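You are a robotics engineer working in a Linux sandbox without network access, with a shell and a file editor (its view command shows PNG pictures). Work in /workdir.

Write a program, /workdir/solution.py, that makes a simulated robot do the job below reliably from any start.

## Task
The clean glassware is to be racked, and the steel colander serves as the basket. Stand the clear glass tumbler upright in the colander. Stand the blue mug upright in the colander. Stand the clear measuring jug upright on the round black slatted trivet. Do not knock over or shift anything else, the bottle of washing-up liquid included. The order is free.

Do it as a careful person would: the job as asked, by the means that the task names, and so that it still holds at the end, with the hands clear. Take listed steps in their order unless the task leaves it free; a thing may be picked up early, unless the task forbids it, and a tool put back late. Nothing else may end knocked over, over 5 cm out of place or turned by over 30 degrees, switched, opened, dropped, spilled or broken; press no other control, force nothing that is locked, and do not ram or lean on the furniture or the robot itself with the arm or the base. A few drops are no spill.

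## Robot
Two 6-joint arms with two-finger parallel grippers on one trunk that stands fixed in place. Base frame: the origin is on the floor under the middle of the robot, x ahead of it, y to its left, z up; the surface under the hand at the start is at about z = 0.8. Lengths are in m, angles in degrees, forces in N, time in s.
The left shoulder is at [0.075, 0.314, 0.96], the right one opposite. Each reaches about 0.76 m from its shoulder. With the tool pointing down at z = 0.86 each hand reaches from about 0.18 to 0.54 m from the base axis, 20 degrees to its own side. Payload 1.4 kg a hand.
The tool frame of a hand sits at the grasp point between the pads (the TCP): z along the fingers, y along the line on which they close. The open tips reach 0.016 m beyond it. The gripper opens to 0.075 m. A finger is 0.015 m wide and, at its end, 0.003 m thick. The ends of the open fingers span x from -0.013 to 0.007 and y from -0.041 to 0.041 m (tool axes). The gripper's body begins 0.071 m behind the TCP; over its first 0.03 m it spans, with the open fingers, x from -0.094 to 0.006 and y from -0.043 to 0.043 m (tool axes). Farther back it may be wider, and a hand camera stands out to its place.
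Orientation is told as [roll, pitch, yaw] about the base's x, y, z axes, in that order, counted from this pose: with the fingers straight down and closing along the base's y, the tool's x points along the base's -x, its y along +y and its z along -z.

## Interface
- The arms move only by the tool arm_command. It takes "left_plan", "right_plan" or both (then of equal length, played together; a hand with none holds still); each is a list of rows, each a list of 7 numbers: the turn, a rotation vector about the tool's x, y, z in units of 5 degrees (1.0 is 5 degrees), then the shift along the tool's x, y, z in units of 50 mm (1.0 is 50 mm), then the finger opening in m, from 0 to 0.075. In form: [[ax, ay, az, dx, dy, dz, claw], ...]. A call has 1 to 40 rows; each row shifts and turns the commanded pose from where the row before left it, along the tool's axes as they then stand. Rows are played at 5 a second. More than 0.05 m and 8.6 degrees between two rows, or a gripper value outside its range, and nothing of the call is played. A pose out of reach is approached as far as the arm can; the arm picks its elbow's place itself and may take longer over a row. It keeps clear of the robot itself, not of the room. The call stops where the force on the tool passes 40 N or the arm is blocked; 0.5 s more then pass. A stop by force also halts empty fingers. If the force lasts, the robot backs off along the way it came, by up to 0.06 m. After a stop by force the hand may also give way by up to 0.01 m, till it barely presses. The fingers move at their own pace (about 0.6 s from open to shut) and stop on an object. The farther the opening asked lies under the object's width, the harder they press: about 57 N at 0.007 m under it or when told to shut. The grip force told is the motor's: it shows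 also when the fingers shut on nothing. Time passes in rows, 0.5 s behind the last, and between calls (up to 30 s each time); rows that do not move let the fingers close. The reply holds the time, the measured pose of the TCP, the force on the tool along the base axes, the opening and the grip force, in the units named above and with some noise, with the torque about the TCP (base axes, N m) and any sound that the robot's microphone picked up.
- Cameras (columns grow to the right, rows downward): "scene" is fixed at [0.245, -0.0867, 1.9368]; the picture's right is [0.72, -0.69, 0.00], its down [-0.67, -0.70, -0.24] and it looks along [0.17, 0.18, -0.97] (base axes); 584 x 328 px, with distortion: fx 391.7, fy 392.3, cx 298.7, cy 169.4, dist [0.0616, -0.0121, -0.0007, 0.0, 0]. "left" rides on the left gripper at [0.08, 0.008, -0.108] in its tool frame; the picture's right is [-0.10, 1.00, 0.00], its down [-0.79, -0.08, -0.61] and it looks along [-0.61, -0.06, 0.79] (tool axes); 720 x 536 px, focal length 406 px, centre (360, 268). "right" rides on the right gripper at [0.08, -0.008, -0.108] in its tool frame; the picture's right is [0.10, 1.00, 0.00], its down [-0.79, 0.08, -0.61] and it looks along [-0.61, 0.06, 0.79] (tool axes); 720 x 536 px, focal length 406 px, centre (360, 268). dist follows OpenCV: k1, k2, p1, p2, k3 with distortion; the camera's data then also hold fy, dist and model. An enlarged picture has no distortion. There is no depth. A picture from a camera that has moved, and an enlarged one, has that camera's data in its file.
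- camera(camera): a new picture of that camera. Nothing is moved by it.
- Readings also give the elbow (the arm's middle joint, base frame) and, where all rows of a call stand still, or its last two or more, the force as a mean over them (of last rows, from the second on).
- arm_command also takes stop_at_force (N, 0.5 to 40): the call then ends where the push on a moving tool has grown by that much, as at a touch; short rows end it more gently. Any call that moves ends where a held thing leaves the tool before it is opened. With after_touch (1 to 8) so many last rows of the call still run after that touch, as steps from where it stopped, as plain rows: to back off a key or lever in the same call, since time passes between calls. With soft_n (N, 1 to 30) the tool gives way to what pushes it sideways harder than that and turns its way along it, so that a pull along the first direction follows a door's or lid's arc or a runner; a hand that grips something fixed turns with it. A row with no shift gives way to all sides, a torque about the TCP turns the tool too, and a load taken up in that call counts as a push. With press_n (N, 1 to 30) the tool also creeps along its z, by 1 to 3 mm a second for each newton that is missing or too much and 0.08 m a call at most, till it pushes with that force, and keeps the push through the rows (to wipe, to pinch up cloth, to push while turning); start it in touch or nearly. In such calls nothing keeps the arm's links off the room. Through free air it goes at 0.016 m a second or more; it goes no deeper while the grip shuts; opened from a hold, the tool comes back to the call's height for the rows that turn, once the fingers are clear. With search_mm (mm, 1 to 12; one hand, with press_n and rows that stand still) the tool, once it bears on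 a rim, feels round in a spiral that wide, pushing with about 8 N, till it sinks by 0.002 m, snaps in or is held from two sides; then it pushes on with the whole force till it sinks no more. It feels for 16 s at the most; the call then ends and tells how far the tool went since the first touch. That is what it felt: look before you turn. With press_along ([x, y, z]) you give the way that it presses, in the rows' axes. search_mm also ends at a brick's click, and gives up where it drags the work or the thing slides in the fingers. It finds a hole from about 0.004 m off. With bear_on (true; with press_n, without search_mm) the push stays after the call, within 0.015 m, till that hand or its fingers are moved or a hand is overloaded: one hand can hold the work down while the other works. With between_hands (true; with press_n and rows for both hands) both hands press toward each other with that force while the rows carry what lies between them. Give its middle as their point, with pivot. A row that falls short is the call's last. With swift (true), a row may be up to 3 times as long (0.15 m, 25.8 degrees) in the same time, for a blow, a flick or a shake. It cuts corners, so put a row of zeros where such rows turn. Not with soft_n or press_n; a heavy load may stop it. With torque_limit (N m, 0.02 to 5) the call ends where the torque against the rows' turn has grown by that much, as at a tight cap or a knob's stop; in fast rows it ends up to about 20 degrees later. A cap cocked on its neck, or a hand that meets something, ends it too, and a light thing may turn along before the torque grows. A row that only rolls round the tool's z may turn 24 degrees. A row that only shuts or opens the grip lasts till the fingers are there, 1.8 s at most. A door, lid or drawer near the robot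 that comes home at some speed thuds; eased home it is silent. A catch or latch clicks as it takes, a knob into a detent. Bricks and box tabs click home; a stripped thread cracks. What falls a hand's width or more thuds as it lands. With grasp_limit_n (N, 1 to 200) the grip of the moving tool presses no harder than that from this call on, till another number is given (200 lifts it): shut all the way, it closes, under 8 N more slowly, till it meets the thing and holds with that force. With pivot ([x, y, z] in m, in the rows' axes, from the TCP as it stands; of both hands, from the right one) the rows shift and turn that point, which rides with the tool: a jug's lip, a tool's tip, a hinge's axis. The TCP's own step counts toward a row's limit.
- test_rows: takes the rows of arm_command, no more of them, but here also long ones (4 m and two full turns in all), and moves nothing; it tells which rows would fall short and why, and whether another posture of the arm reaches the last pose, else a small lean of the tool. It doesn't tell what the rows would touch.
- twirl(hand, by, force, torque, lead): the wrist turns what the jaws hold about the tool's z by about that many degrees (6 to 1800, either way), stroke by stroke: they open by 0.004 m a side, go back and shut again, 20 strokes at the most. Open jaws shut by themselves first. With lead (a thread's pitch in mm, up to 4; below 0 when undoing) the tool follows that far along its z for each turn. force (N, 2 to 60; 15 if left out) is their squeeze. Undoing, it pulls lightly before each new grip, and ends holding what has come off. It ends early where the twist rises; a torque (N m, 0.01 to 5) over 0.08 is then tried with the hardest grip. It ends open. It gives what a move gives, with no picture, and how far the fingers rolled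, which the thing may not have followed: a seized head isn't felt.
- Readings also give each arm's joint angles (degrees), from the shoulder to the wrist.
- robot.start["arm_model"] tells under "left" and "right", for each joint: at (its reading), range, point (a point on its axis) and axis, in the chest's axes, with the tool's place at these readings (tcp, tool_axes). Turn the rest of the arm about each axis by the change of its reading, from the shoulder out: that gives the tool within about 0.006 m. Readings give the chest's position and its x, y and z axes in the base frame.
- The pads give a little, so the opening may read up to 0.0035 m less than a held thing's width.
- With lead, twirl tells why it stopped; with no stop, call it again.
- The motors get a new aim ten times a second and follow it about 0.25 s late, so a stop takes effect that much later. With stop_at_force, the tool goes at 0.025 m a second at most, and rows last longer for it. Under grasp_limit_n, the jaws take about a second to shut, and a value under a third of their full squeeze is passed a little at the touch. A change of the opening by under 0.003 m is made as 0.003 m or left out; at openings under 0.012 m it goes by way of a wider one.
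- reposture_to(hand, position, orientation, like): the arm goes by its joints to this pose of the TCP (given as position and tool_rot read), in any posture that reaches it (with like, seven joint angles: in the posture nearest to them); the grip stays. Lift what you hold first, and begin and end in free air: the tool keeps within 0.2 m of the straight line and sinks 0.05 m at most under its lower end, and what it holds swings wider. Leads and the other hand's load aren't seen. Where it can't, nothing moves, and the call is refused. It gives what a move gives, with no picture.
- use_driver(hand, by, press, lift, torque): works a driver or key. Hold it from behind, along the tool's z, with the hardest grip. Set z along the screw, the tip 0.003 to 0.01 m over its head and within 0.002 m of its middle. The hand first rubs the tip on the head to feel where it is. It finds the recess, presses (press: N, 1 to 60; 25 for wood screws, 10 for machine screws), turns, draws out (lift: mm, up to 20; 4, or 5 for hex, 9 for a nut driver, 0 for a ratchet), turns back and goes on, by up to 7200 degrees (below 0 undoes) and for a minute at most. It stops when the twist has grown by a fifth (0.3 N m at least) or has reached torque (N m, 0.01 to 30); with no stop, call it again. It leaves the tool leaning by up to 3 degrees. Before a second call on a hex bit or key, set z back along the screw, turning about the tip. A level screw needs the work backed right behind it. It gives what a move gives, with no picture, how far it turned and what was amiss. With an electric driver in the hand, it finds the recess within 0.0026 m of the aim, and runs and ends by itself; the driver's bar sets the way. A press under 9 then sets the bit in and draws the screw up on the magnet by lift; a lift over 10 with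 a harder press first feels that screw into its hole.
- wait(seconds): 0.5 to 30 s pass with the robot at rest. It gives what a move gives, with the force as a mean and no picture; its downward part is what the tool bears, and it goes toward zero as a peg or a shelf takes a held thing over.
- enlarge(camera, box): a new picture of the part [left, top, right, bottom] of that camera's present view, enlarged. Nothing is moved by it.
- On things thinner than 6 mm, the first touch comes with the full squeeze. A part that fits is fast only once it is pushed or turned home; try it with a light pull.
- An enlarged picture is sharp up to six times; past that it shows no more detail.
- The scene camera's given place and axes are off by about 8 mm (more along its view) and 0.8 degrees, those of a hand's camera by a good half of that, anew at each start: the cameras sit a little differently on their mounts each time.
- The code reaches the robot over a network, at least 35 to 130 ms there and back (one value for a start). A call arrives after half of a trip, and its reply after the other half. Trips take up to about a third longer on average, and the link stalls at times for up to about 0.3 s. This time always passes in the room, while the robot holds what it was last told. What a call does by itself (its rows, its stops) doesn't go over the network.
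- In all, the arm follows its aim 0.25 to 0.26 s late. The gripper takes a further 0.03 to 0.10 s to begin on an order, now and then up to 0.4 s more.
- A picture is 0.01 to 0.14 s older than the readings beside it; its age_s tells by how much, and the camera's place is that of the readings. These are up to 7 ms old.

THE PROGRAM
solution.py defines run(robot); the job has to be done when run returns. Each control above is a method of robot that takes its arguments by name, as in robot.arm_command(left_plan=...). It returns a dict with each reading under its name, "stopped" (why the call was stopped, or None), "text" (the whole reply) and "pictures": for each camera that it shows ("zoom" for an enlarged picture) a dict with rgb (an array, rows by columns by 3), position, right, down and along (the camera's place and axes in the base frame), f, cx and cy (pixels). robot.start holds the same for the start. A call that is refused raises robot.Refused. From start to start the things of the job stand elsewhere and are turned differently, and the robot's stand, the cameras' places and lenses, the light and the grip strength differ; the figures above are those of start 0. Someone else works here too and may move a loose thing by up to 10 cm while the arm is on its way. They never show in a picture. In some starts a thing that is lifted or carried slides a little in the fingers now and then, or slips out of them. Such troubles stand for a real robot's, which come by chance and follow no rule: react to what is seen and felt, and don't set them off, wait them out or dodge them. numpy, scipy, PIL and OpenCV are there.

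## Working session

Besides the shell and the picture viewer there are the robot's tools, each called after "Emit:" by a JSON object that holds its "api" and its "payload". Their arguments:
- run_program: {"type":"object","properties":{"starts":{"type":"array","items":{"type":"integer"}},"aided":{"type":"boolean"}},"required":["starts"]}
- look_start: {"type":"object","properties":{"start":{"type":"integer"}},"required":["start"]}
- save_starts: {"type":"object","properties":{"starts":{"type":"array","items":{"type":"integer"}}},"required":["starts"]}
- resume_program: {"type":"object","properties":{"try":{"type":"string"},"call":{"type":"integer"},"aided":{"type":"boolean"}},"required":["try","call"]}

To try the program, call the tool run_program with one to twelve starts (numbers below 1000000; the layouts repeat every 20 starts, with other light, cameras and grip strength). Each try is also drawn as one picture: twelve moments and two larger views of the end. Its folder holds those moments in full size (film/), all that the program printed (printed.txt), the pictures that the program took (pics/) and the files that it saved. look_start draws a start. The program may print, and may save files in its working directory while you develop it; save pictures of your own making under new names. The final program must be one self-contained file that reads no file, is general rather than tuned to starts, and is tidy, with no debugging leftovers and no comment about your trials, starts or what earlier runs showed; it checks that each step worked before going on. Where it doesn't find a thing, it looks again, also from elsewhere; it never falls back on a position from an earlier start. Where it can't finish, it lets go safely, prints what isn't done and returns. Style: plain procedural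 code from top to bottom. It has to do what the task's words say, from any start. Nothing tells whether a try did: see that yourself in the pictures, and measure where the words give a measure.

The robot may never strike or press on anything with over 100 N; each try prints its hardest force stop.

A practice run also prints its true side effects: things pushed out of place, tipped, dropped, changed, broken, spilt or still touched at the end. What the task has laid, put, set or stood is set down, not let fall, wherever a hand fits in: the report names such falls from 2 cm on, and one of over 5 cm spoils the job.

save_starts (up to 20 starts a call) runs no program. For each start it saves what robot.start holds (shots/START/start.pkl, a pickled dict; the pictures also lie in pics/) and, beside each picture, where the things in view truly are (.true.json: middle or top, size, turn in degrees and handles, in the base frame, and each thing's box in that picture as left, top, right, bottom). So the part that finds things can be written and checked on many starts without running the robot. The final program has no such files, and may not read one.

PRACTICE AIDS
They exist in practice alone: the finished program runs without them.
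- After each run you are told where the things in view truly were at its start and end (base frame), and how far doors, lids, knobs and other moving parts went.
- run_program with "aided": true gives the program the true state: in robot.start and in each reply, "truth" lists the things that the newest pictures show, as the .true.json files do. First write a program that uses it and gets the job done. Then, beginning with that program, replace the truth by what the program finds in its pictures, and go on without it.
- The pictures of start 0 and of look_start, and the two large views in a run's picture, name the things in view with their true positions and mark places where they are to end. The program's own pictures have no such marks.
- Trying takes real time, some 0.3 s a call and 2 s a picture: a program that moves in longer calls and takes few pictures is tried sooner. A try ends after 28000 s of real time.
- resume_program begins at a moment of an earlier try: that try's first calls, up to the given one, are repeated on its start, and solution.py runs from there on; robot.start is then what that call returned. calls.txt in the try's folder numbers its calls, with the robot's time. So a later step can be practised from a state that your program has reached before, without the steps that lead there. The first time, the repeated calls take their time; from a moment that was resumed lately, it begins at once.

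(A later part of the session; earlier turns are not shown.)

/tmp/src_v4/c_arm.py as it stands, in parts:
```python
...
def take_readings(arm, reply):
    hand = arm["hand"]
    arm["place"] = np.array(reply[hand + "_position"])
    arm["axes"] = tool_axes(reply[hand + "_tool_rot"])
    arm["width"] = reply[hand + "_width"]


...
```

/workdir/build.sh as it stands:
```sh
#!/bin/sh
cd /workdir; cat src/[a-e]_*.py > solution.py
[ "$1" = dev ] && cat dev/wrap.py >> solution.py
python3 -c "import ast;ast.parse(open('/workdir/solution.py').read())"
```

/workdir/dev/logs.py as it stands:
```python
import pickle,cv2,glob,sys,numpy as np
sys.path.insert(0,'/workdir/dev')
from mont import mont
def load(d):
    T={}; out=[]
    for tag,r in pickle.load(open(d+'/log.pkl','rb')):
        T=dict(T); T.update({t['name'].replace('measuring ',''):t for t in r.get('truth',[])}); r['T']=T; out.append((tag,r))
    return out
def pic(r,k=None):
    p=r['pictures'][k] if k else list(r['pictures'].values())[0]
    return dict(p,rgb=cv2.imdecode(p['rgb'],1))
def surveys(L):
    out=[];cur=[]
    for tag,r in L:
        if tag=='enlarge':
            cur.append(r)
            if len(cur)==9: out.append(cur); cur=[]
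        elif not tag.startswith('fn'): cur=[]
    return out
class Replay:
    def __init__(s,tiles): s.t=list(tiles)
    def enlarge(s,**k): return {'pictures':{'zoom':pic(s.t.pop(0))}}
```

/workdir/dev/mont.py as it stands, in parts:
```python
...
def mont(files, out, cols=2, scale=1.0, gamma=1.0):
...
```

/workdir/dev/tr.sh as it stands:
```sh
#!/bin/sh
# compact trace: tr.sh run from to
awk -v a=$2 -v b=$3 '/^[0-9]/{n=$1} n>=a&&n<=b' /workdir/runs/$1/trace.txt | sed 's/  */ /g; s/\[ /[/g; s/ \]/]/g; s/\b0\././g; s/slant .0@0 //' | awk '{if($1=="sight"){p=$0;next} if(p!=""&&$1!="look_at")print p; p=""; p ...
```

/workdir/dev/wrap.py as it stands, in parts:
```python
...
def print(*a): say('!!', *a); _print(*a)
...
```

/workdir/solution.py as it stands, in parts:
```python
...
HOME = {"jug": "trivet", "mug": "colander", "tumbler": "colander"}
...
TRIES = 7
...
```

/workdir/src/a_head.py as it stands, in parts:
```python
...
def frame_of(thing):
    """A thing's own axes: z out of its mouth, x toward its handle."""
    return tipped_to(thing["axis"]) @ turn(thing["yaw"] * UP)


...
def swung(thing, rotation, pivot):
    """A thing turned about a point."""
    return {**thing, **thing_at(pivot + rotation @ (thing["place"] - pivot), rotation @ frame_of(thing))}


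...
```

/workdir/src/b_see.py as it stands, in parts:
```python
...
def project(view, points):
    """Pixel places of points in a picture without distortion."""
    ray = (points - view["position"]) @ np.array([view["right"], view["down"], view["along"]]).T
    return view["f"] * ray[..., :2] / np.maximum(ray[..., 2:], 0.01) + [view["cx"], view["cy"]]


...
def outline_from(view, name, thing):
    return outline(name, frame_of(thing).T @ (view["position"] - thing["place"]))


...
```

Emit:
{"api": "run_program", "payload": {"starts": [120,121,122,123,124,125,126,127,128,129]}}

```text
start 120: the simulator could not run this start; take another

start 121: the program ran to its end; ended at 356 s after 237 calls; force stops 0; side effects: none; picture: runs/026_start121/film.png
truly, at the start (base frame, m): tumbler middle [0.425, 0.37, 0.846], turned 112.0 degrees; colander middle [0.404, 0.14, 0.862], turned -2.0 degrees; mug middle [0.3, 0.445, 0.847], turned 107.0 degrees; measuring jug middle [0.392, -0.195, 0.872], turned -58.0 degrees; trivet middle [0.684, -0.025, 0.809], turned 1.0 degrees; washing-up liquid middle [0.728, 0.157, 0.912], turned -178.0 degrees; cup of peas middle [0.58, -0.19, 0.838], turned -90.0 degrees; cup of sweetcorn middle [0.705, -0.235, 0.838], turned -90.0 degrees; top counter unit drawer middle [0.51, 0.655, 0.684], slid to 0.0 (shut 0.0, open 0.475); right burner knob middle [0.589, 0.482, 0.851], turned to 0.0 degrees (shut 0.0, open 160.0); second counter unit drawer middle [0.51, 0.655, 0.562], slid to 0.0 (shut 0.0, open 0.475); pot lid middle [0.915, -0.18, 0.824], turned -90.0 degrees
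truly, at the end (base frame, m): tumbler middle [0.466, 0.372, 0.846], turned 108.0 degrees; colander middle [0.404, 0.14, 0.862], turned -2.0 degrees; mug middle [0.42, 0.134, 0.869], turned 49.0 degrees; measuring jug middle [0.668, -0.027, 0.89], turned -155.0 degrees; trivet middle [0.684, -0.025, 0.809], turned 1.0 degrees; washing-up liquid middle [0.728, 0.157, 0.912], turned -178.0 degrees
truly, parts that move: top counter unit drawer slides from 0 (shut) to 475 (open) mm: 0 at the start, 0 to 0 on the way, 0 at the end; right burner knob turns from 0 (shut) to 160 (open) degrees: 0 at the start, 0 to 0 on the way, 0 at the end; second counter unit drawer slides from 0 (shut) to 475 (open) mm: 0 at the start, 0 to 0 on the way, 0 at the end; dial turns from 0 (shut) to 355 (open) degrees: 0 at the start, 0 to 0 on the way, 0 at the end
Setback: the fingers met something on their way in
Setback: the fingers met something on their way in
Setback: the fingers met something on their way in
Setback: the fingers met something on their way in
Setback: the fingers met something on their way in
Setback: the fingers met something on their way in
Setback: the fingers met something on their way in
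Not done: the tumbler is not seen standing at the colander.

start 122: the program ran to its end; ended at 540 s after 259 calls; force stops 0; side effects: mug tipped; mug was dropped, not set down; mug was let fall 14 cm into its place; picture: runs/026_start122/film.png
truly, at the start (base frame, m): tumbler middle [0.468, 0.367, 0.846], turned 149.0 degrees; colander middle [0.5, 0.0, 0.862], turned -90.0 degrees; mug middle [0.478, 0.231, 0.847], turned 84.0 degrees; measuring jug middle [0.462, -0.268, 0.872], turned 89.0 degrees; trivet middle [0.72, -0.13, 0.809], turned -90.0 degrees; washing-up liquid middle [0.888, 0.032, 0.912], turned 56.0 degrees; top counter unit drawer middle [0.56, 0.555, 0.684], slid to 0.0 (shut 0.0, open 0.475); cup of peas middle [0.63, -0.29, 0.838], turned -90.0 degrees; right burner knob middle [0.639, 0.382, 0.851], turned to 0.0 degrees (shut 0.0, open 160.0); left burner knob middle [0.639, 0.75, 0.851], turned to 0.0 degrees (shut 0.0, open 160.0); second counter unit drawer middle [0.56, 0.555, 0.562], slid to 0.0 (shut 0.0, open 0.475)
truly, at the end (base frame, m): tumbler middle [0.504, -0.016, 0.868], turned 108.0 degrees; colander middle [0.5, 0.0, 0.862], turned -90.0 degrees; mug middle [0.598, 0.235, 0.831], turned 100.0 degrees; measuring jug middle [0.712, -0.139, 0.89], turned -149.0 degrees; trivet middle [0.72, -0.13, 0.809], turned -90.0 degrees; washing-up liquid middle [0.888, 0.032, 0.912], turned 56.0 degrees
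truly, parts that move: top counter unit drawer slides from 0 (shut) to 475 (open) mm: 0 at the start, 0 to 0 on the way, 0 at the end; right burner knob turns from 0 (shut) to 160 (open) degrees: 0 at the start, 0 to 0 on the way, 0 at the end; left burner knob turns from 0 (shut) to 160 (open) degrees: 0 at the start, 0 to 0 on the way, 0 at the end; second counter unit drawer slides from 0 (shut) to 475 (open) mm: 0 at the start, 0 to 0 on the way, 0 at the end; dial turns from 0 (shut) to 355 (open) degrees: 0 at the start, 0 to 0 on the way, 0 at the end
Setback: the jug has been moved
Setback: stopped in row 12 (left hand): the held thing left the tool; the commanded pose is now the measured one
left hand: the mug has slipped out
Setback: the mug isn't where it was seen before
Setback: the mug has been moved
Setback: the mug isn't where it was seen before
Setback: the mug has been moved
Setback: the mug isn't where it was seen before
Setback: the mug isn't where it was seen before
Not done: the mug is not seen standing at the colander.

start 123: the program ran to its end; ended at 371 s after 231 calls; force stops 0; side effects: none; picture: runs/026_start123/film.png
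truly, at the start (base frame, m): tumbler middle [0.526, 0.263, 0.846], turned 116.0 degrees; colander middle [0.452, -0.033, 0.862], turned -4.0 degrees; mug middle [0.374, 0.289, 0.847], turned -161.0 degrees; measuring jug middle [0.429, -0.3, 0.872], turned -78.0 degrees; trivet middle [0.754, -0.093, 0.809], turned -92.0 degrees; washing-up liquid middle [0.827, 0.048, 0.912], turned -166.0 degrees; cup of peas middle [0.63, -0.29, 0.838], turned -90.0 degrees; cup of sweetcorn middle [0.755, -0.335, 0.838], turned -90.0 degrees; right burner knob middle [0.639, 0.382, 0.851], turned to 0.0 degrees (shut 0.0, open 160.0); top counter unit drawer middle [0.56, 0.555, 0.684], slid to 0.0 (shut 0.0, open 0.475)
truly, at the end (base frame, m): tumbler middle [0.438, 0.013, 0.895], turned -29.0 degrees; colander middle [0.452, -0.033, 0.862], turned -4.0 degrees; mug middle [0.444, -0.057, 0.871], turned 177.0 degrees; measuring jug middle [0.742, -0.099, 0.89], turned -147.0 degrees; trivet middle [0.754, -0.093, 0.809], turned -92.0 degrees; washing-up liquid middle [0.827, 0.048, 0.912], turned -166.0 degrees
truly, parts that move: right burner knob turns from 0 (shut) to 160 (open) degrees: 0 at the start, 0 to 0 on the way, 0 at the end; top counter unit drawer slides from 0 (shut) to 475 (open) mm: 0 at the start, 0 to 0 on the way, 0 at the end; dial turns from 0 (shut) to 355 (open) degrees: 0 at the start, 0 to 0 on the way, 0 at the end; left burner knob turns from 0 (shut) to 160 (open) degrees: 0 at the start, 0 to 0 on the way, 0 at the end
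Setback: the jug isn't where it was seen before
Setback: stopped in row 8 (left hand): the held thing left the tool; the commanded pose is now the measured one

start 124: the program ran to its end; ended at 219 s after 143 calls; force stops 0; side effects: none; picture: runs/026_start124/film.png
truly, at the start (base frame, m): tumbler middle [0.459, 0.442, 0.846], turned -178.0 degrees; colander middle [0.55, 0.1, 0.862], turned -90.0 degrees; mug middle [0.417, 0.322, 0.847], turned 21.0 degrees; measuring jug middle [0.479, -0.206, 0.872], turned 108.0 degrees; trivet middle [0.77, -0.03, 0.809], turned -90.0 degrees; washing-up liquid middle [0.791, 0.124, 0.912], turned 160.0 degrees; cup of peas middle [0.68, -0.19, 0.838], turned -90.0 degrees; top counter unit drawer middle [0.61, 0.655, 0.684], slid to 0.0 (shut 0.0, open 0.475); right burner knob middle [0.689, 0.482, 0.851], turned to 0.0 degrees (shut 0.0, open 160.0)
truly, at the end (base frame, m): tumbler middle [0.54, 0.147, 0.895], turned 168.0 degrees; colander middle [0.55, 0.1, 0.862], turned -90.0 degrees; mug middle [0.575, 0.072, 0.87], turned -4.0 degrees; measuring jug middle [0.766, -0.039, 0.89], turned -144.0 degrees; trivet middle [0.77, -0.03, 0.809], turned -90.0 degrees; washing-up liquid middle [0.791, 0.124, 0.912], turned 160.0 degrees
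truly, parts that move: top counter unit drawer slides from 0 (shut) to 475 (open) mm: 0 at the start, 0 to 0 on the way, 0 at the end; right burner knob turns from 0 (shut) to 160 (open) degrees: 0 at the start, 0 to 0 on the way, 0 at the end; dial turns from 0 (shut) to 355 (open) degrees: 0 at the start, 0 to 0 on the way, 0 at the end
Setback: stopped in row 6 (right hand): the held thing left the tool; the commanded pose is now the measured one

start 125: the program ran to its end; ended at 525 s after 374 calls; force stops 0; side effects: none; picture: runs/026_start125/film.png
truly, at the start (base frame, m): tumbler middle [0.521, 0.272, 0.846], turned 168.0 degrees; colander middle [0.486, 0.048, 0.862], turned 171.0 degrees; mug middle [0.412, 0.432, 0.847], turned 152.0 degrees; measuring jug middle [0.48, -0.272, 0.872], turned -65.0 degrees; trivet middle [0.77, -0.08, 0.809], turned -90.0 degrees; washing-up liquid middle [0.932, 0.057, 0.912], turned 107.0 degrees; top counter unit drawer middle [0.61, 0.605, 0.684], slid to 0.0 (shut 0.0, open 0.475); cup of peas middle [0.68, -0.24, 0.838], turned -90.0 degrees; right burner knob middle [0.689, 0.432, 0.851], turned to 0.0 degrees (shut 0.0, open 160.0)
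truly, at the end (base frame, m): tumbler middle [0.486, 0.099, 0.894], turned 180.0 degrees; colander middle [0.484, 0.051, 0.862], turned 168.0 degrees; mug middle [0.501, 0.025, 0.87], turned 1.0 degrees; measuring jug middle [0.766, -0.082, 0.89], turned -163.0 degrees; trivet middle [0.77, -0.08, 0.809], turned -90.0 degrees; washing-up liquid middle [0.932, 0.057, 0.912], turned 107.0 degrees
truly, parts that move: top counter unit drawer slides from 0 (shut) to 475 (open) mm: 0 at the start, 0 to 0 on the way, 0 at the end; right burner knob turns from 0 (shut) to 160 (open) degrees: 0 at the start, 0 to 0 on the way, 0 at the end; dial turns from 0 (shut) to 355 (open) degrees: 0 at the start, 0 to 0 on the way, 0 at the end; left burner knob turns from 0 (shut) to 160 (open) degrees: 0 at the start, 0 to 0 on the way, 0 at the end
Setback: the jug isn't where it was seen before
Setback: the tumbler came down on something too high
Setback: the tumbler came down on something too high
Setback: the tumbler came down on something too high
Setback: the tumbler came down on something too high

start 126: the program ran to its end; ended at 252 s after 176 calls; force stops 0; side effects: none; picture: runs/026_start126/film.png
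truly, at the start (base frame, m): tumbler middle [0.611, 0.256, 0.846], turned -135.0 degrees; colander middle [0.486, 0.033, 0.862], turned 2.0 degrees; mug middle [0.413, 0.262, 0.847], turned -22.0 degrees; measuring jug middle [0.519, -0.273, 0.872], turned 112.0 degrees; trivet middle [0.751, -0.13, 0.809], turned -177.0 degrees; washing-up liquid middle [0.807, 0.046, 0.912], turned 19.0 degrees; cup of peas middle [0.68, -0.29, 0.838], turned -90.0 degrees; right burner knob middle [0.689, 0.382, 0.851], turned to 0.0 degrees (shut 0.0, open 160.0); top counter unit drawer middle [0.61, 0.555, 0.684], slid to 0.0 (shut 0.0, open 0.475)
truly, at the end (base frame, m): tumbler middle [0.478, 0.079, 0.893], turned -167.0 degrees; colander middle [0.486, 0.033, 0.862], turned 2.0 degrees; mug middle [0.507, -0.002, 0.871], turned -23.0 degrees; measuring jug middle [0.743, -0.131, 0.89], turned -172.0 degrees; trivet middle [0.751, -0.13, 0.809], turned -177.0 degrees; washing-up liquid middle [0.807, 0.046, 0.912], turned 19.0 degrees
truly, parts that move: right burner knob turns from 0 (shut) to 160 (open) degrees: 0 at the start, 0 to 0 on the way, 0 at the end; top counter unit drawer slides from 0 (shut) to 475 (open) mm: 0 at the start, 0 to 0 on the way, 0 at the end; dial turns from 0 (shut) to 355 (open) degrees: 0 at the start, 0 to 0 on the way, 0 at the end; second counter unit drawer slides from 0 (shut) to 475 (open) mm: 0 at the start, 0 to 0 on the way, 0 at the end
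Setback: stopped in row 7 (left hand): the held thing left the tool; the commanded pose is now the measured one

start 127: the program ran to its end; ended at 303 s after 208 calls; force stops 0; side effects: none; picture: runs/026_start127/film.png
truly, at the start (base frame, m): tumbler middle [0.511, 0.447, 0.846], turned 116.0 degrees; colander middle [0.5, 0.1, 0.862], turned -90.0 degrees; mug middle [0.352, 0.395, 0.847], turned -105.0 degrees; measuring jug middle [0.457, -0.158, 0.872], turned 166.0 degrees; trivet middle [0.72, -0.03, 0.809], turned -90.0 degrees; washing-up liquid middle [0.874, 0.139, 0.912], turned -166.0 degrees; cup of peas middle [0.63, -0.19, 0.838], turned -90.0 degrees; top counter unit drawer middle [0.56, 0.655, 0.684], slid to 0.0 (shut 0.0, open 0.475); cup of sweetcorn middle [0.755, -0.235, 0.838], turned -90.0 degrees; right burner knob middle [0.639, 0.482, 0.851], turned to 0.0 degrees (shut 0.0, open 160.0); second counter unit drawer middle [0.56, 0.655, 0.562], slid to 0.0 (shut 0.0, open 0.475)
truly, at the end (base frame, m): tumbler middle [0.569, 0.451, 0.846], turned 110.0 degrees; colander middle [0.5, 0.1, 0.862], turned -90.0 degrees; mug middle [0.491, 0.065, 0.869], turned -145.0 degrees; measuring jug middle [0.719, -0.04, 0.89], turned -146.0 degrees; trivet middle [0.72, -0.03, 0.809], turned -90.0 degrees; washing-up liquid middle [0.874, 0.139, 0.912], turned -166.0 degrees
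truly, parts that move: top counter unit drawer slides from 0 (shut) to 475 (open) mm: 0 at the start, 0 to 0 on the way, 0 at the end; right burner knob turns from 0 (shut) to 160 (open) degrees: 0 at the start, 0 to 0 on the way, 0 at the end; second counter unit drawer slides from 0 (shut) to 475 (open) mm: 0 at the start, 0 to 0 on the way, 0 at the end; dial turns from 0 (shut) to 355 (open) degrees: 0 at the start, 0 to 0 on the way, 0 at the end; left burner knob turns from 0 (shut) to 160 (open) degrees: 0 at the start, 0 to 0 on the way, 0 at the end
Setback: the fingers met something on their way in
Setback: the fingers met something on their way in
Setback: the fingers met something on their way in
Setback: the fingers met something on their way in
Setback: the fingers met something on their way in
Setback: the fingers met something on their way in
Setback: the fingers met something on their way in
Not done: the tumbler is not seen standing at the colander.

start 128: the program ran to its end; ended at 259 s after 173 calls; force stops 0; side effects: none; picture: runs/026_start128/film.png
truly, at the start (base frame, m): tumbler middle [0.562, 0.305, 0.846], turned -68.0 degrees; colander middle [0.5, 0.05, 0.862], turned -90.0 degrees; mug middle [0.409, 0.312, 0.847], turned 81.0 degrees; measuring jug middle [0.457, -0.27, 0.872], turned -44.0 degrees; trivet middle [0.72, -0.08, 0.809], turned -90.0 degrees; washing-up liquid middle [0.772, 0.073, 0.912], turned 163.0 degrees; cup of peas middle [0.63, -0.24, 0.838], turned -90.0 degrees; top counter unit drawer middle [0.56, 0.605, 0.684], slid to 0.0 (shut 0.0, open 0.475); right burner knob middle [0.639, 0.432, 0.851], turned to 0.0 degrees (shut 0.0, open 160.0); cup of sweetcorn middle [0.755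, -0.285, 0.838], turned -90.0 degrees; second counter unit drawer middle [0.56, 0.605, 0.562], slid to 0.0 (shut 0.0, open 0.475); left burner knob middle [0.639, 0.8, 0.851], turned to 0.0 degrees (shut 0.0, open 160.0)
truly, at the end (base frame, m): tumbler middle [0.496, 0.095, 0.893], turned -94.0 degrees; colander middle [0.5, 0.05, 0.862], turned -90.0 degrees; mug middle [0.524, 0.027, 0.872], turned 18.0 degrees; measuring jug middle [0.713, -0.1, 0.89], turned -146.0 degrees; trivet middle [0.72, -0.08, 0.809], turned -90.0 degrees; washing-up liquid middle [0.772, 0.073, 0.912], turned 163.0 degrees
truly, parts that move: top counter unit drawer slides from 0 (shut) to 475 (open) mm: 0 at the start, 0 to 0 on the way, 0 at the end; right burner knob turns from 0 (shut) to 160 (open) degrees: 0 at the start, 0 to 0 on the way, 0 at the end; second counter unit drawer slides from 0 (shut) to 475 (open) mm: 0 at the start, 0 to 0 on the way, 0 at the end; left burner knob turns from 0 (shut) to 160 (open) degrees: 0 at the start, 0 to 0 on the way, 0 at the end; dial turns from 0 (shut) to 355 (open) degrees: 0 at the start, 0 to 0 on the way, 0 at the end
Setback: the jug has been moved

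start 129: the program ran to its end; ended at 295 s after 196 calls; force stops 0; side effects: none; picture: runs/026_start129/film.png
truly, at the start (base frame, m): tumbler middle [0.472, 0.282, 0.846], turned -98.0 degrees; colander middle [0.5, 0.05, 0.862], turned -90.0 degrees; mug middle [0.45, 0.411, 0.847], turned 65.0 degrees; measuring jug middle [0.416, -0.221, 0.872], turned -30.0 degrees; trivet middle [0.725, -0.058, 0.809], turned -93.0 degrees; washing-up liquid middle [0.817, 0.107, 0.912], turned 107.0 degrees; cup of peas middle [0.63, -0.24, 0.838], turned -90.0 degrees; top counter unit drawer middle [0.56, 0.605, 0.684], slid to 0.0 (shut 0.0, open 0.475); right burner knob middle [0.639, 0.432, 0.851], turned to 0.0 degrees (shut 0.0, open 160.0); cup of sweetcorn middle [0.755, -0.285, 0.838], turned -90.0 degrees; left burner knob middle [0.639, 0.8, 0.851], turned to 0.0 degrees (shut 0.0, open 160.0); second counter unit drawer middle [0.56, 0.605, 0.562], slid to 0.0 (shut 0.0, open 0.475)
truly, at the end (base frame, m): tumbler middle [0.497, 0.096, 0.893], turned -114.0 degrees; colander middle [0.5, 0.05, 0.862], turned -90.0 degrees; mug middle [0.522, 0.024, 0.871], turned 7.0 degrees; measuring jug middle [0.724, -0.068, 0.89], turned -136.0 degrees; trivet middle [0.725, -0.058, 0.809], turned -93.0 degrees; washing-up liquid middle [0.817, 0.107, 0.912], turned 107.0 degrees
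truly, parts that move: top counter unit drawer slides from 0 (shut) to 475 (open) mm: 0 at the start, 0 to 0 on the way, 0 at the end; right burner knob turns from 0 (shut) to 160 (open) degrees: 0 at the start, 0 to 0 on the way, 0 at the end; left burner knob turns from 0 (shut) to 160 (open) degrees: 0 at the start, 0 to 0 on the way, 0 at the end; second counter unit drawer slides from 0 (shut) to 475 (open) mm: 0 at the start, 0 to 0 on the way, 0 at the end; dial turns from 0 (shut) to 355 (open) degrees: 0 at the start, 0 to 0 on the way, 0 at the end
Setback: the mug has been moved
Setback: stopped in row 5 (left hand): the held thing left the tool; the commanded pose is now the measured one
left hand: the mug has slipped out
```

View /workdir/runs/026_start121/film.png

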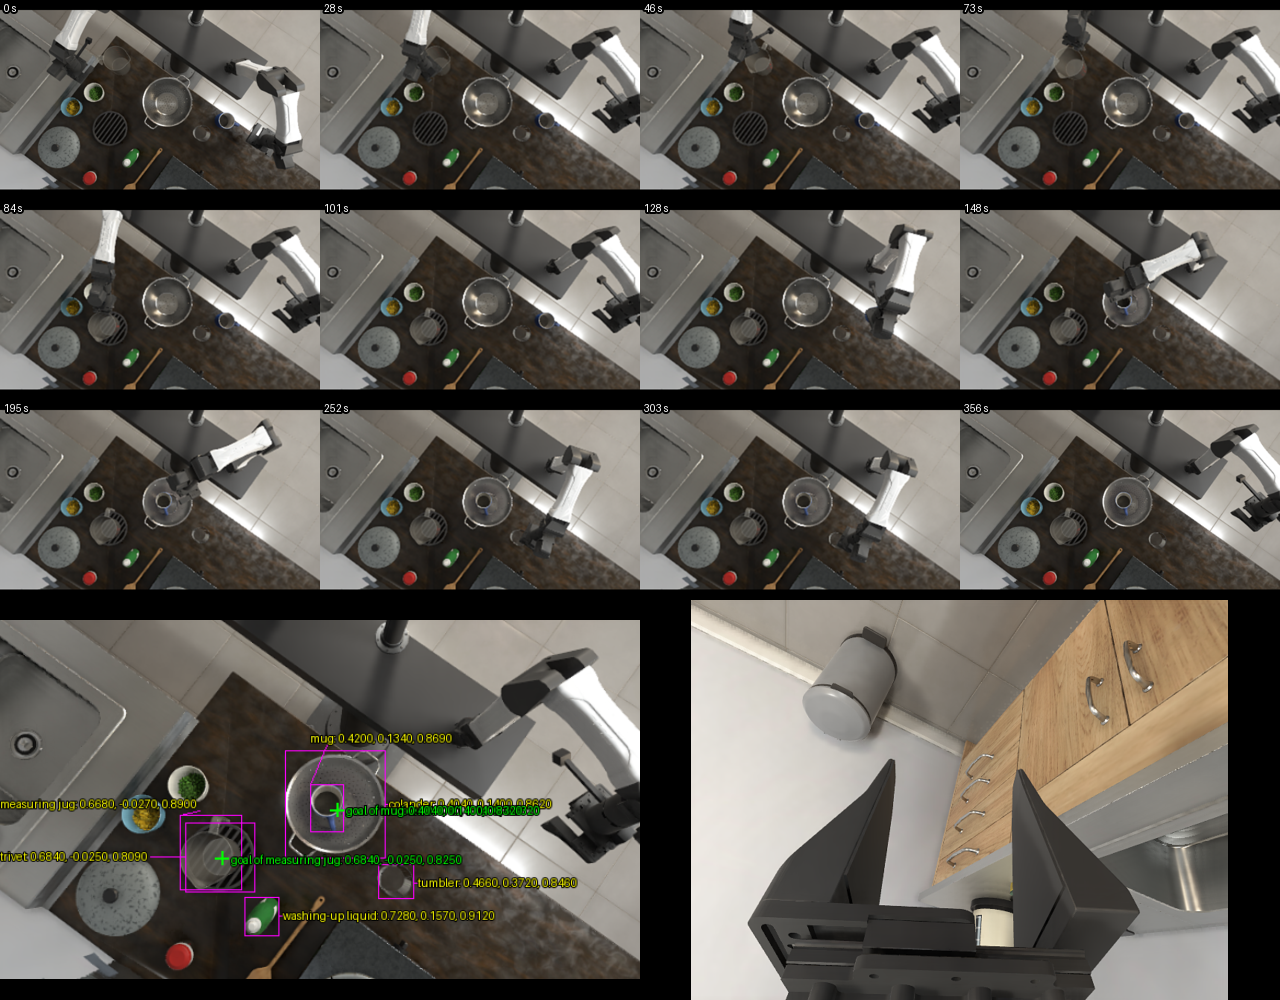

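```bash
cd /workdir; ls runs/026_start121 runs/026_start121/pics | head -20; ls runs/026_start121/pics | grep -c png; sed -n 100,135p runs/026_start121/calls.txt | cut -c1-220
```

```text
runs/026_start121:
calls.txt
film
film.png
pics
printed.txt
solution.py

runs/026_start121/pics:
000_left.json
000_left.png
000_right.json
000_right.png
000_scene.json
000_scene.png
004_zoom.json
004_zoom.png
005_zoom.json
005_zoom.png
006_zoom.json
141
100 141.7 s arm_command
101 142.7 s arm_command
102 143.7 s arm_command
103 144.6 s arm_command
104 145.6 s arm_command
105 147.5 s arm_command
106 152.1 s arm_command
107 152.2 s enlarge
108 152.2 s enlarge
109 152.3 s enlarge
110 152.4 s enlarge
111 152.5 s enlarge
112 152.6 s enlarge
113 152.6 s enlarge
114 152.8 s enlarge
115 152.9 s enlarge
116 163.0 s arm_command
117 163.0 s camera
118 168.7 s arm_command
119 168.7 s camera
120 170.6 s arm_command
121 170.6 s camera
122 174.8 s arm_command
123 179.6 s arm_command
124 179.6 s enlarge
125 180.0 s enlarge
126 180.1 s enlarge
127 180.2 s enlarge
128 180.3 s enlarge
129 180.3 s enlarge
130 180.4 s enlarge
131 180.5 s enlarge
132 180.6 s enlarge
133 194.5 s arm_command
134 194.6 s camera
135 198.9 s arm_command
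```

```bash
cd /workdir; cat dev/mont.py; cat > dev/x8.py <<'EOF'

# resumed try: some vessels count as placed
_survey = survey
def survey(robot, first):
    if not first:
        loc = sys._getframe(1).f_locals
        for n in DONE: loc['placed'][n] = True
        for n in HOME: loc['tries'][n] = TRIES - LEFT
    return _survey(robot, first)
EOF
./build.sh dev; cat dev/x8.py >> solution.py; echo "DONE=['jug','mug']; LEFT=2" >> solution.py; grep -n "enlarge" runs/026_start127/calls.txt | awk -F'[: ]' '{if($2!=p+1)printf "%s ",$2; p=$2}'; echo; grep -n "enlarge" runs/026_start125/calls.txt | awk -F'[: ]' '{if($2!=p+1)printf "%s ",$2; p=$2}'; echo;  grep -n "enlarge" runs/026_start122/calls.txt | awk -F'[: ]' '{if($2!=p+1)printf "%s ",$2; p=$2}'
```

```text
import sys
from PIL import Image, ImageDraw
def mont(files, out, cols=2, scale=1.0, gamma=1.0):
    ims=[Image.open(f).convert('RGB') if isinstance(f,str) else Image.fromarray(f) for f in files]
    ims=[i.resize((int(i.width*scale),int(i.height*scale)),Image.LANCZOS) for i in ims]
    w=max(i.width for i in ims);h=max(i.height for i in ims)
    M=Image.new('RGB',(w*cols,h*((len(ims)+cols-1)//cols)))
    for k,i in enumerate(ims):
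        if gamma!=1: i=i.point(lambda v:int(255*(v/255)**gamma))
        if isinstance(files[k],str): ImageDraw.Draw(i).text((3,3),files[k][-40:],fill=(255,255,0))
        M.paste(i,((k%cols)*w,(k//cols)*h))
    M.save(out)
if __name__=='__main__':
    mont(sys.argv[5:],sys.argv[1],int(sys.argv[2]),float(sys.argv[3]),float(sys.argv[4]))
3 16 23 25 41 62 78 95 112 129 146 163 180 197 
3 17 48 61 68 70 86 108 123 146 172 194 220 242 268 292 318 341 363 
3 33 46 48 61 67 69 85 108 125 142 159 176 193 210 232 248 
```

Emit:
{"api": "resume_program", "payload": {"try": "026_start121", "call": 106, "aided": true}}

```text
start 121: the program ran to its end; ended at 213 s after 46 calls; force stops 0; side effects: none; picture: runs/027_start121/film.png
truly, at the start (base frame, m): tumbler middle [0.425, 0.37, 0.846], turned 112.0 degrees; colander middle [0.404, 0.14, 0.862], turned -2.0 degrees; mug middle [0.3, 0.445, 0.847], turned 107.0 degrees; measuring jug middle [0.392, -0.195, 0.872], turned -58.0 degrees; trivet middle [0.684, -0.025, 0.809], turned 1.0 degrees; washing-up liquid middle [0.728, 0.157, 0.912], turned -178.0 degrees; cup of peas middle [0.58, -0.19, 0.838], turned -90.0 degrees; cup of sweetcorn middle [0.705, -0.235, 0.838], turned -90.0 degrees; top counter unit drawer middle [0.51, 0.655, 0.684], slid to 0.0 (shut 0.0, open 0.475); right burner knob middle [0.589, 0.482, 0.851], turned to 0.0 degrees (shut 0.0, open 160.0); second counter unit drawer middle [0.51, 0.655, 0.562], slid to 0.0 (shut 0.0, open 0.475); pot lid middle [0.915, -0.18, 0.824], turned -90.0 degrees
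truly, at the end (base frame, m): tumbler middle [0.426, 0.37, 0.846], turned 112.0 degrees; colander middle [0.404, 0.14, 0.862], turned -2.0 degrees; mug middle [0.42, 0.134, 0.869], turned 49.0 degrees; measuring jug middle [0.668, -0.027, 0.89], turned -155.0 degrees; trivet middle [0.684, -0.025, 0.809], turned 1.0 degrees; washing-up liquid middle [0.728, 0.157, 0.912], turned -178.0 degrees
truly, parts that move: top counter unit drawer slides from 0 (shut) to 475 (open) mm: 0 at the start, 0 to 0 on the way, 0 at the end; right burner knob turns from 0 (shut) to 160 (open) degrees: 0 at the start, 0 to 0 on the way, 0 at the end; second counter unit drawer slides from 0 (shut) to 475 (open) mm: 0 at the start, 0 to 0 on the way, 0 at the end; dial turns from 0 (shut) to 355 (open) degrees: 0 at the start, 0 to 0 on the way, 0 at the end
Setback: the fingers met something on their way in
Setback: the fingers met something on their way in
Not done: the tumbler is not seen standing at the colander.
END jug off 0.005 z 0.818 tilt 0; mug off 0.021 z 0.822 tilt 0; tumbler off 0.231 z 0.800 tilt 0; m-t 0.251
```

```bash
cd /workdir; dev/tr.sh 027_start121 0 36 200; python3 - <<'EOF'
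import sys; sys.path.insert(0,'dev')
from logs import *
L=load('runs/027_start121'); k=0
for tag,r in L:
    if tag=='arm_command':
        k+=1
        if k<6: print(r['left_joint angles'], r['left_elbow'], r['text'][:200].replace('\n',' | ') if k in(3,4) else '')
print([ (j['range']) for j in L[0][1].get('arm_model',{}).get('left',{}).get('joints',[])])
EOF
```

```text
 survey col [.402 .126 .925] 1.08 | tri [.685 -.033 .818] 1.21 | mug [.407 .109 .917] 1.44 y48 | jug [.684 -.028 .963] 1.05 y-154 | tum [.423 .358 .892] 1.10
10 t161 view_from_above l25 [.316 .17 1.028] e [3 -1 4] [-1 -20 -26] F [3 0 2] w .0751 
 look_at colander [.393 .146 .937] err [-11. 6. 13.] yaw 4 s 1.06 skew 4.5@167
 look_at mug [.4 .125 .927] err [-8. 5. 11.] slant 1.5@-46 yaw 51 s 1.23 skew 4.5@167
== work tumbler
12 t166 take l12 [.381 .394 .968] e [1 0 1] [-2 -24 0] F [4 1 1] w .0391 tum[.425 .37 .892]t0 mug[.408 .12 .916]t0 
 look_at tumbler [.408 .385 .902] err [-17. 15. 10.] yaw 16 s .72 skew 6.1@-154
14 t168 take l3 [.38 .417 .942] e [1 -3 4] [2 -26 -2] F [-2 -1 0] w .0391 tum[.425 .37 .892]t0 mug[.408 .12 .916]t0 
 look_at tumbler [.409 .387 .901] err [-16. 17. 9.] yaw 6 s .69 skew 5.7@-153
16 t170 close_on l7 [.393 .421 .91] e [-10 -1 38] [2 -26 -1] F [-14 -1 22] w .0391 tum[.425 .37 .892]t0 mug[.408 .12 .916]t0 
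!! Setback: the fingers met something on their way in
17 t175 park l21 [.153 .556 1.071] e [1 2 1] [-4 -19 71] F [2 3 2] w .0391 tum[.425 .37 .892]t0 mug[.408 .12 .916]t0 
 survey col [.402 .126 .925] 1.08 | tri [.685 -.033 .818] 1.21 | mug [.407 .108 .917] 1.43 y48 | jug [.684 -.028 .963] 1.05 y-154 | tum [.423 .358 .892] 1.10
27 t184 view_from_above l25 [.315 .17 1.028] e [2 -1 3] [4 -23 -28] F [3 -1 3] w .0751 tum[.425 .37 .892]t0 mug[.408 .12 .916]t0 
 look_at colander [.392 .145 .939] err [-12. 5. 14.] yaw -7 s 1.09 skew 4.3@166
 look_at mug [.399 .124 .929] err [-9. 4. 13.] slant 1.3@-42 yaw 51 s 1.23 skew 4.3@166
== work tumbler
29 t188 take l12 [.379 .394 .969] e [-1 1 3] [-1 -24 0] F [1 0 0] w .0391 tum[.425 .37 .892]t0 mug[.408 .12 .916]t0 
 look_at tumbler [.409 .384 .902] err [-16. 14. 10.] yaw 9 s .75 skew 5.4@-156
31 t190 take l3 [.381 .416 .946] e [1 -3 8] [2 -26 -1] F [0 -1 2] w .0391 tum[.425 .37 .892]t0 mug[.408 .12 .916]t0 
 look_at tumbler [.409 .387 .901] err [-16. 17. 9.] yaw 10 s .67 skew 5.7@-155
33 t192 close_on l7 [.393 .42 .911] e [-10 -1 39] [2 -26 -1] F [-14 -1 22] w .0388 tum[.425 .37 .892]t0 mug[.408 .12 .916]t0 
!! Setback: the fingers met something on their way in
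34 t197 park l21 [.155 .555 1.07] e [2 2 0] [-5 -19 71] F [2 2 3] w .0391 tum[.426 .37 .892]t0 mug[.408 .12 .916]t0 
 survey col [.402 .126 .925] 1.08 | tri [.685 -.033 .818] 1.22 | mug [.407 .109 .917] 1.43 y48 | jug [.684 -.028 .963] 1.05 y-154 | tum [.424 .358 .892] 1.08
[26.5, -4.5, 0.0, 97.7, 67.1, 89.5, 0.5] [0.059, 0.3001, 1.2231] 
[-18.5, 2.1, 0.0, 105.7, 49.7, 81.1, -17.0] [0.088, 0.3092, 1.2242] 
[-21.3, 2.1, 0.0, 112.3, 40.8, 82.3, -20.7] [0.0881, 0.311, 1.2241] time_s: 167.8 | left_position: [0.3803, 0.4175, 0.9417] | left_tool_rot: [2.2, -25.8, -1.6] | left_force: [-1.9, -0.8, 0.0] | left_moment: [-0.03, 0.0, 0.0] | left_width: 0.0391 | left_grip_force: 0.1 | left_joint 
[-20.8, 6.6, 0.0, 114.6, 34.1, 82.9, -20.1] [0.1069, 0.3179, 1.2221] time_s: 170.1 | left_position: [0.393, 0.4206, 0.9104] | left_tool_rot: [2.4, -25.5, -1.3] | left_force: [-14.2, -0.6, 22.3] | left_moment: [-0.66, 0.22, -0.32] | left_width: 0.0391 | left_grip_force: 0.0 | left_jo
[-72.8, -4.4, 0.0, 87.6, 77.9, 85.0, -1.7] [0.06, 0.3001, 1.2228] 
[]
```

```bash
cd /workdir; cat > dev/fing.py <<'EOF'
import sys; sys.path.insert(0,'/workdir/dev')
from logs import *
exec(''.join(open('/workdir/src/'+n).read() for n in ('a_head.py','b_see.py','c_arm.py','d_find.py','e_job.py')))
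np.set_printoptions(precision=4,suppress=True,linewidth=200)
L=load('/workdir/runs/'+sys.argv[1]); ims=[]; n=0
for i,(tag,r) in enumerate(L):
    if not tag.startswith('fn') and tag!='start': n+=1
    if tag=='arm_command': last=r
    if tag=='camera' and str(n) in sys.argv[2:]:
        h=list(r['pictures'])[0]; v=pic(r); im=v['rgb'].copy(); arm={'hand':h}; take_readings(arm,last)
        print('camera in tool',arm['axes'].T@(v['position']-arm['place']), list(r.keys())[:30])
        for s in (-1,1):
            pts=np.array([[0.007,s*arm['width']/2,0.016],[0.007,s*arm['width']/2,-0.06]])
            px=project(v,arm['place']+pts@arm['axes'].T); cv2.line(im,tuple(px[0].astype(int)),tuple(px[1].astype(int)),(255,0,0),1)
        s=L[i+1][1]; a=[x for x in s['args'] if isinstance(x,dict) and 'skew' in x][0]; name=[x for x in s['args'] if isinstance(x,str)][0]
        t=swung(s['out'],a['skew'],a['place']); st=outline_from(v,name,t)@frame_of(t).T+t['place']
        for p,q in project(v,st).astype(int): cv2.line(im,tuple(p),tuple(q),(0,255,0),1)
        ims.append(im)
mont(ims,'/tmp/f.png',2,1.0,0.7)
EOF
python3 dev/fing.py 027_start121 13 15
```

```text
camera in tool [ 0.0803  0.0083 -0.1078] ['stopped', 'text', 'taken', 'truth', 'pictures', 'T']
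camera in tool [ 0.08    0.0083 -0.1074] ['stopped', 'text', 'taken', 'truth', 'pictures', 'T']
```

View /tmp/f.png

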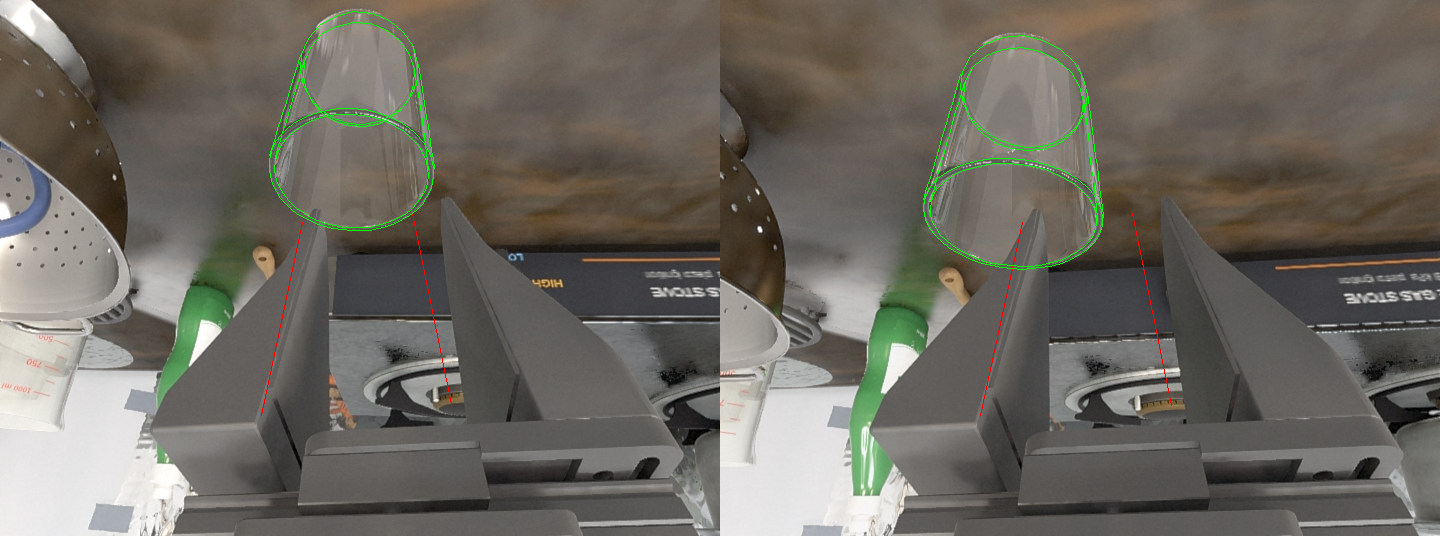

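```bash
cd /workdir; python3 - <<'EOF'
import sys; sys.path.insert(0,'dev')
from logs import *
L=load('runs/027_start121'); ims=[]
for tag,r in L:
    if tag=='camera' and len(ims)<2:
        im=pic(r)['rgb'][170:536].copy(); im=(255*(im/255.)**0.6).astype(np.uint8); im=cv2.resize(im,None,fx=2,fy=2,interpolation=cv2.INTER_CUBIC)
        for x in range(0,720,50): cv2.line(im,(2*x,0),(2*x,10),(255,255,0),1); cv2.putText(im,str(x),(2*x,22),0,0.4,(255,255,0))
        for y in range(200,536,50): cv2.line(im,(0,2*(y-170)),(10,2*(y-170)),(255,255,0),1); cv2.putText(im,str(y),(12,2*(y-170)),0,0.4,(255,255,0))
        ims.append(im)
mont(ims,'/tmp/f.png',1)
EOF
```

```text
(no output)
```

View /tmp/f.png

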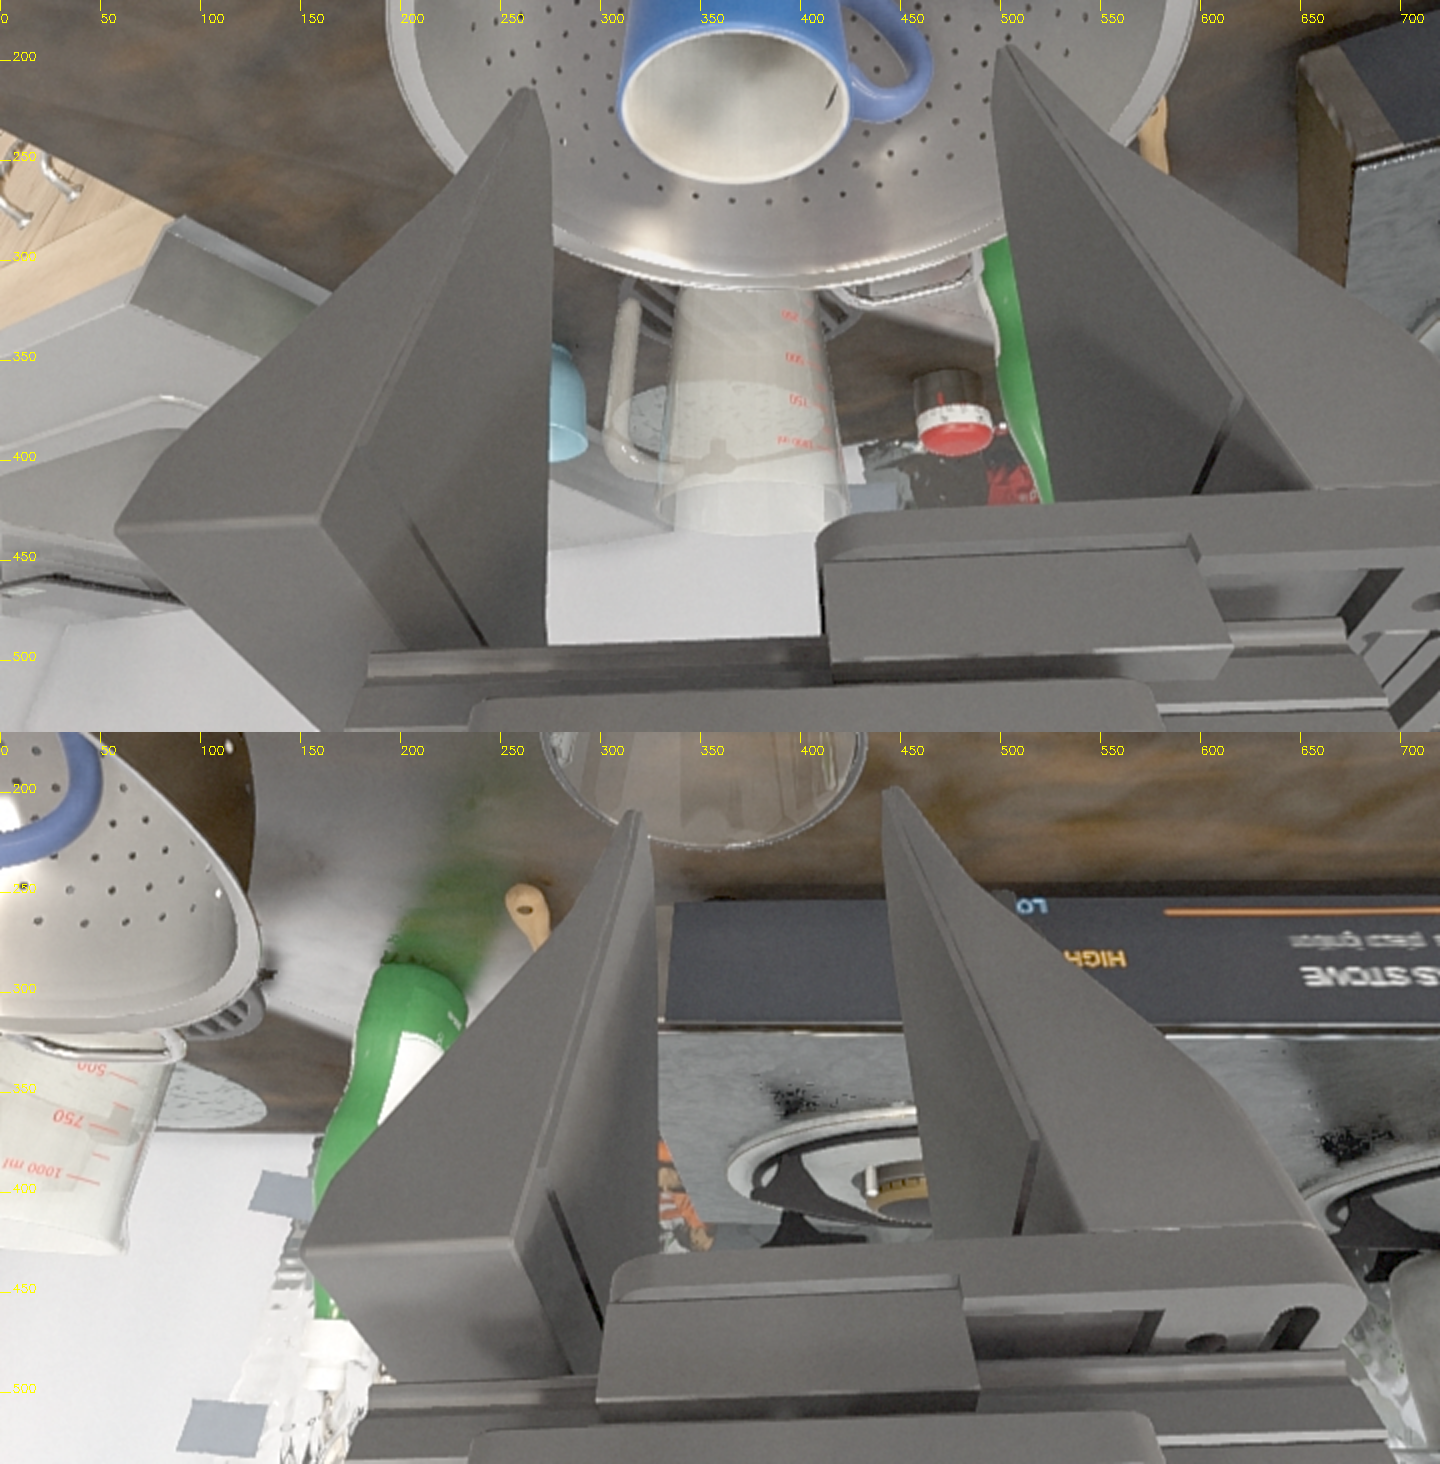

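```bash
cd /workdir; python3 - <<'EOF'
import sys; sys.path.insert(0,'dev')
from logs import *
exec(''.join(open('/workdir/src/'+n).read() for n in ('a_head.py','b_see.py','c_arm.py')))
np.set_printoptions(precision=1,suppress=True,linewidth=200)
L=load('runs/027_start121'); V=[]
for tag,r in L:
    if tag=='arm_command': last=r
    if tag=='camera' and len(V)<2:
        v=pic(r); arm={'hand':'left'}; take_readings(arm,last); A=arm['axes'].T
        V.append((A@(v['position']-arm['place']),A@np.array([v['right'],v['down'],v['along']]).T,v,arm['width']))
print({k:x for k,x in V[0][2].items() if k!='rgb'})
def ray(i,p): o,R,v,w=V[i]; d=R@[(p[0]-v['cx'])/v['f'],(p[1]-v['cy'])/v['f'],1]; return o,d/np.linalg.norm(d),w
def tri(s,p,q):
    M=np.zeros((3,3)); b=np.zeros(3)
    for i,x in enumerate((p,q)):
        o,d,w=ray(i,x); o=o-[0,s*w/2,0]; P=np.eye(3)-np.outer(d,d); M+=P; b+=P@o
    return np.linalg.solve(M,b)*1000
for n,s,p,q in [('tip-',-1,(263.5,214),(317,209.5)),('tip+',1,(504,192.5),(446,198)),('sh out',-1,(57,433.5),(150,429)),('sh in',-1,(161,429),(256.5,425.5)),('bend sh',-1,(80,397.5),(167.5,394)),('bend tip',-1,(227.5,260),(290,254)),('slit+',1,(619,369),(518,371.5)),('plate+',1,(615,493),(489,498)),('plate2+',1,(595,438),(479,441))]:
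    print(n,tri(s,p,q))
EOF
```

```text
{'position': array([0.2, 0.2, 1.1]), 'right': array([0.5, 0.9, 0. ]), 'down': array([ 0.4, -0.3,  0.8]), 'along': array([ 0.7, -0.4, -0.5]), 'f': 405.6, 'cx': 360.0, 'cy': 268.0, 'age_s': 0.039}
tip- [14.7  7.  10.8]
tip+ [17.2  9.7  6.4]
sh out [ 14.6 -17.9 -66.5]
sh in [ 14.1   2.2 -66.5]
bend sh [ 15.6 -16.9 -59.5]
bend tip [ 15.2   1.5 -14.7]
slit+ [ 16.2  11.8 -60.4]
plate+ [ 15.2   1.4 -81.3]
plate2+ [ 16.7   1.7 -73.6]
```

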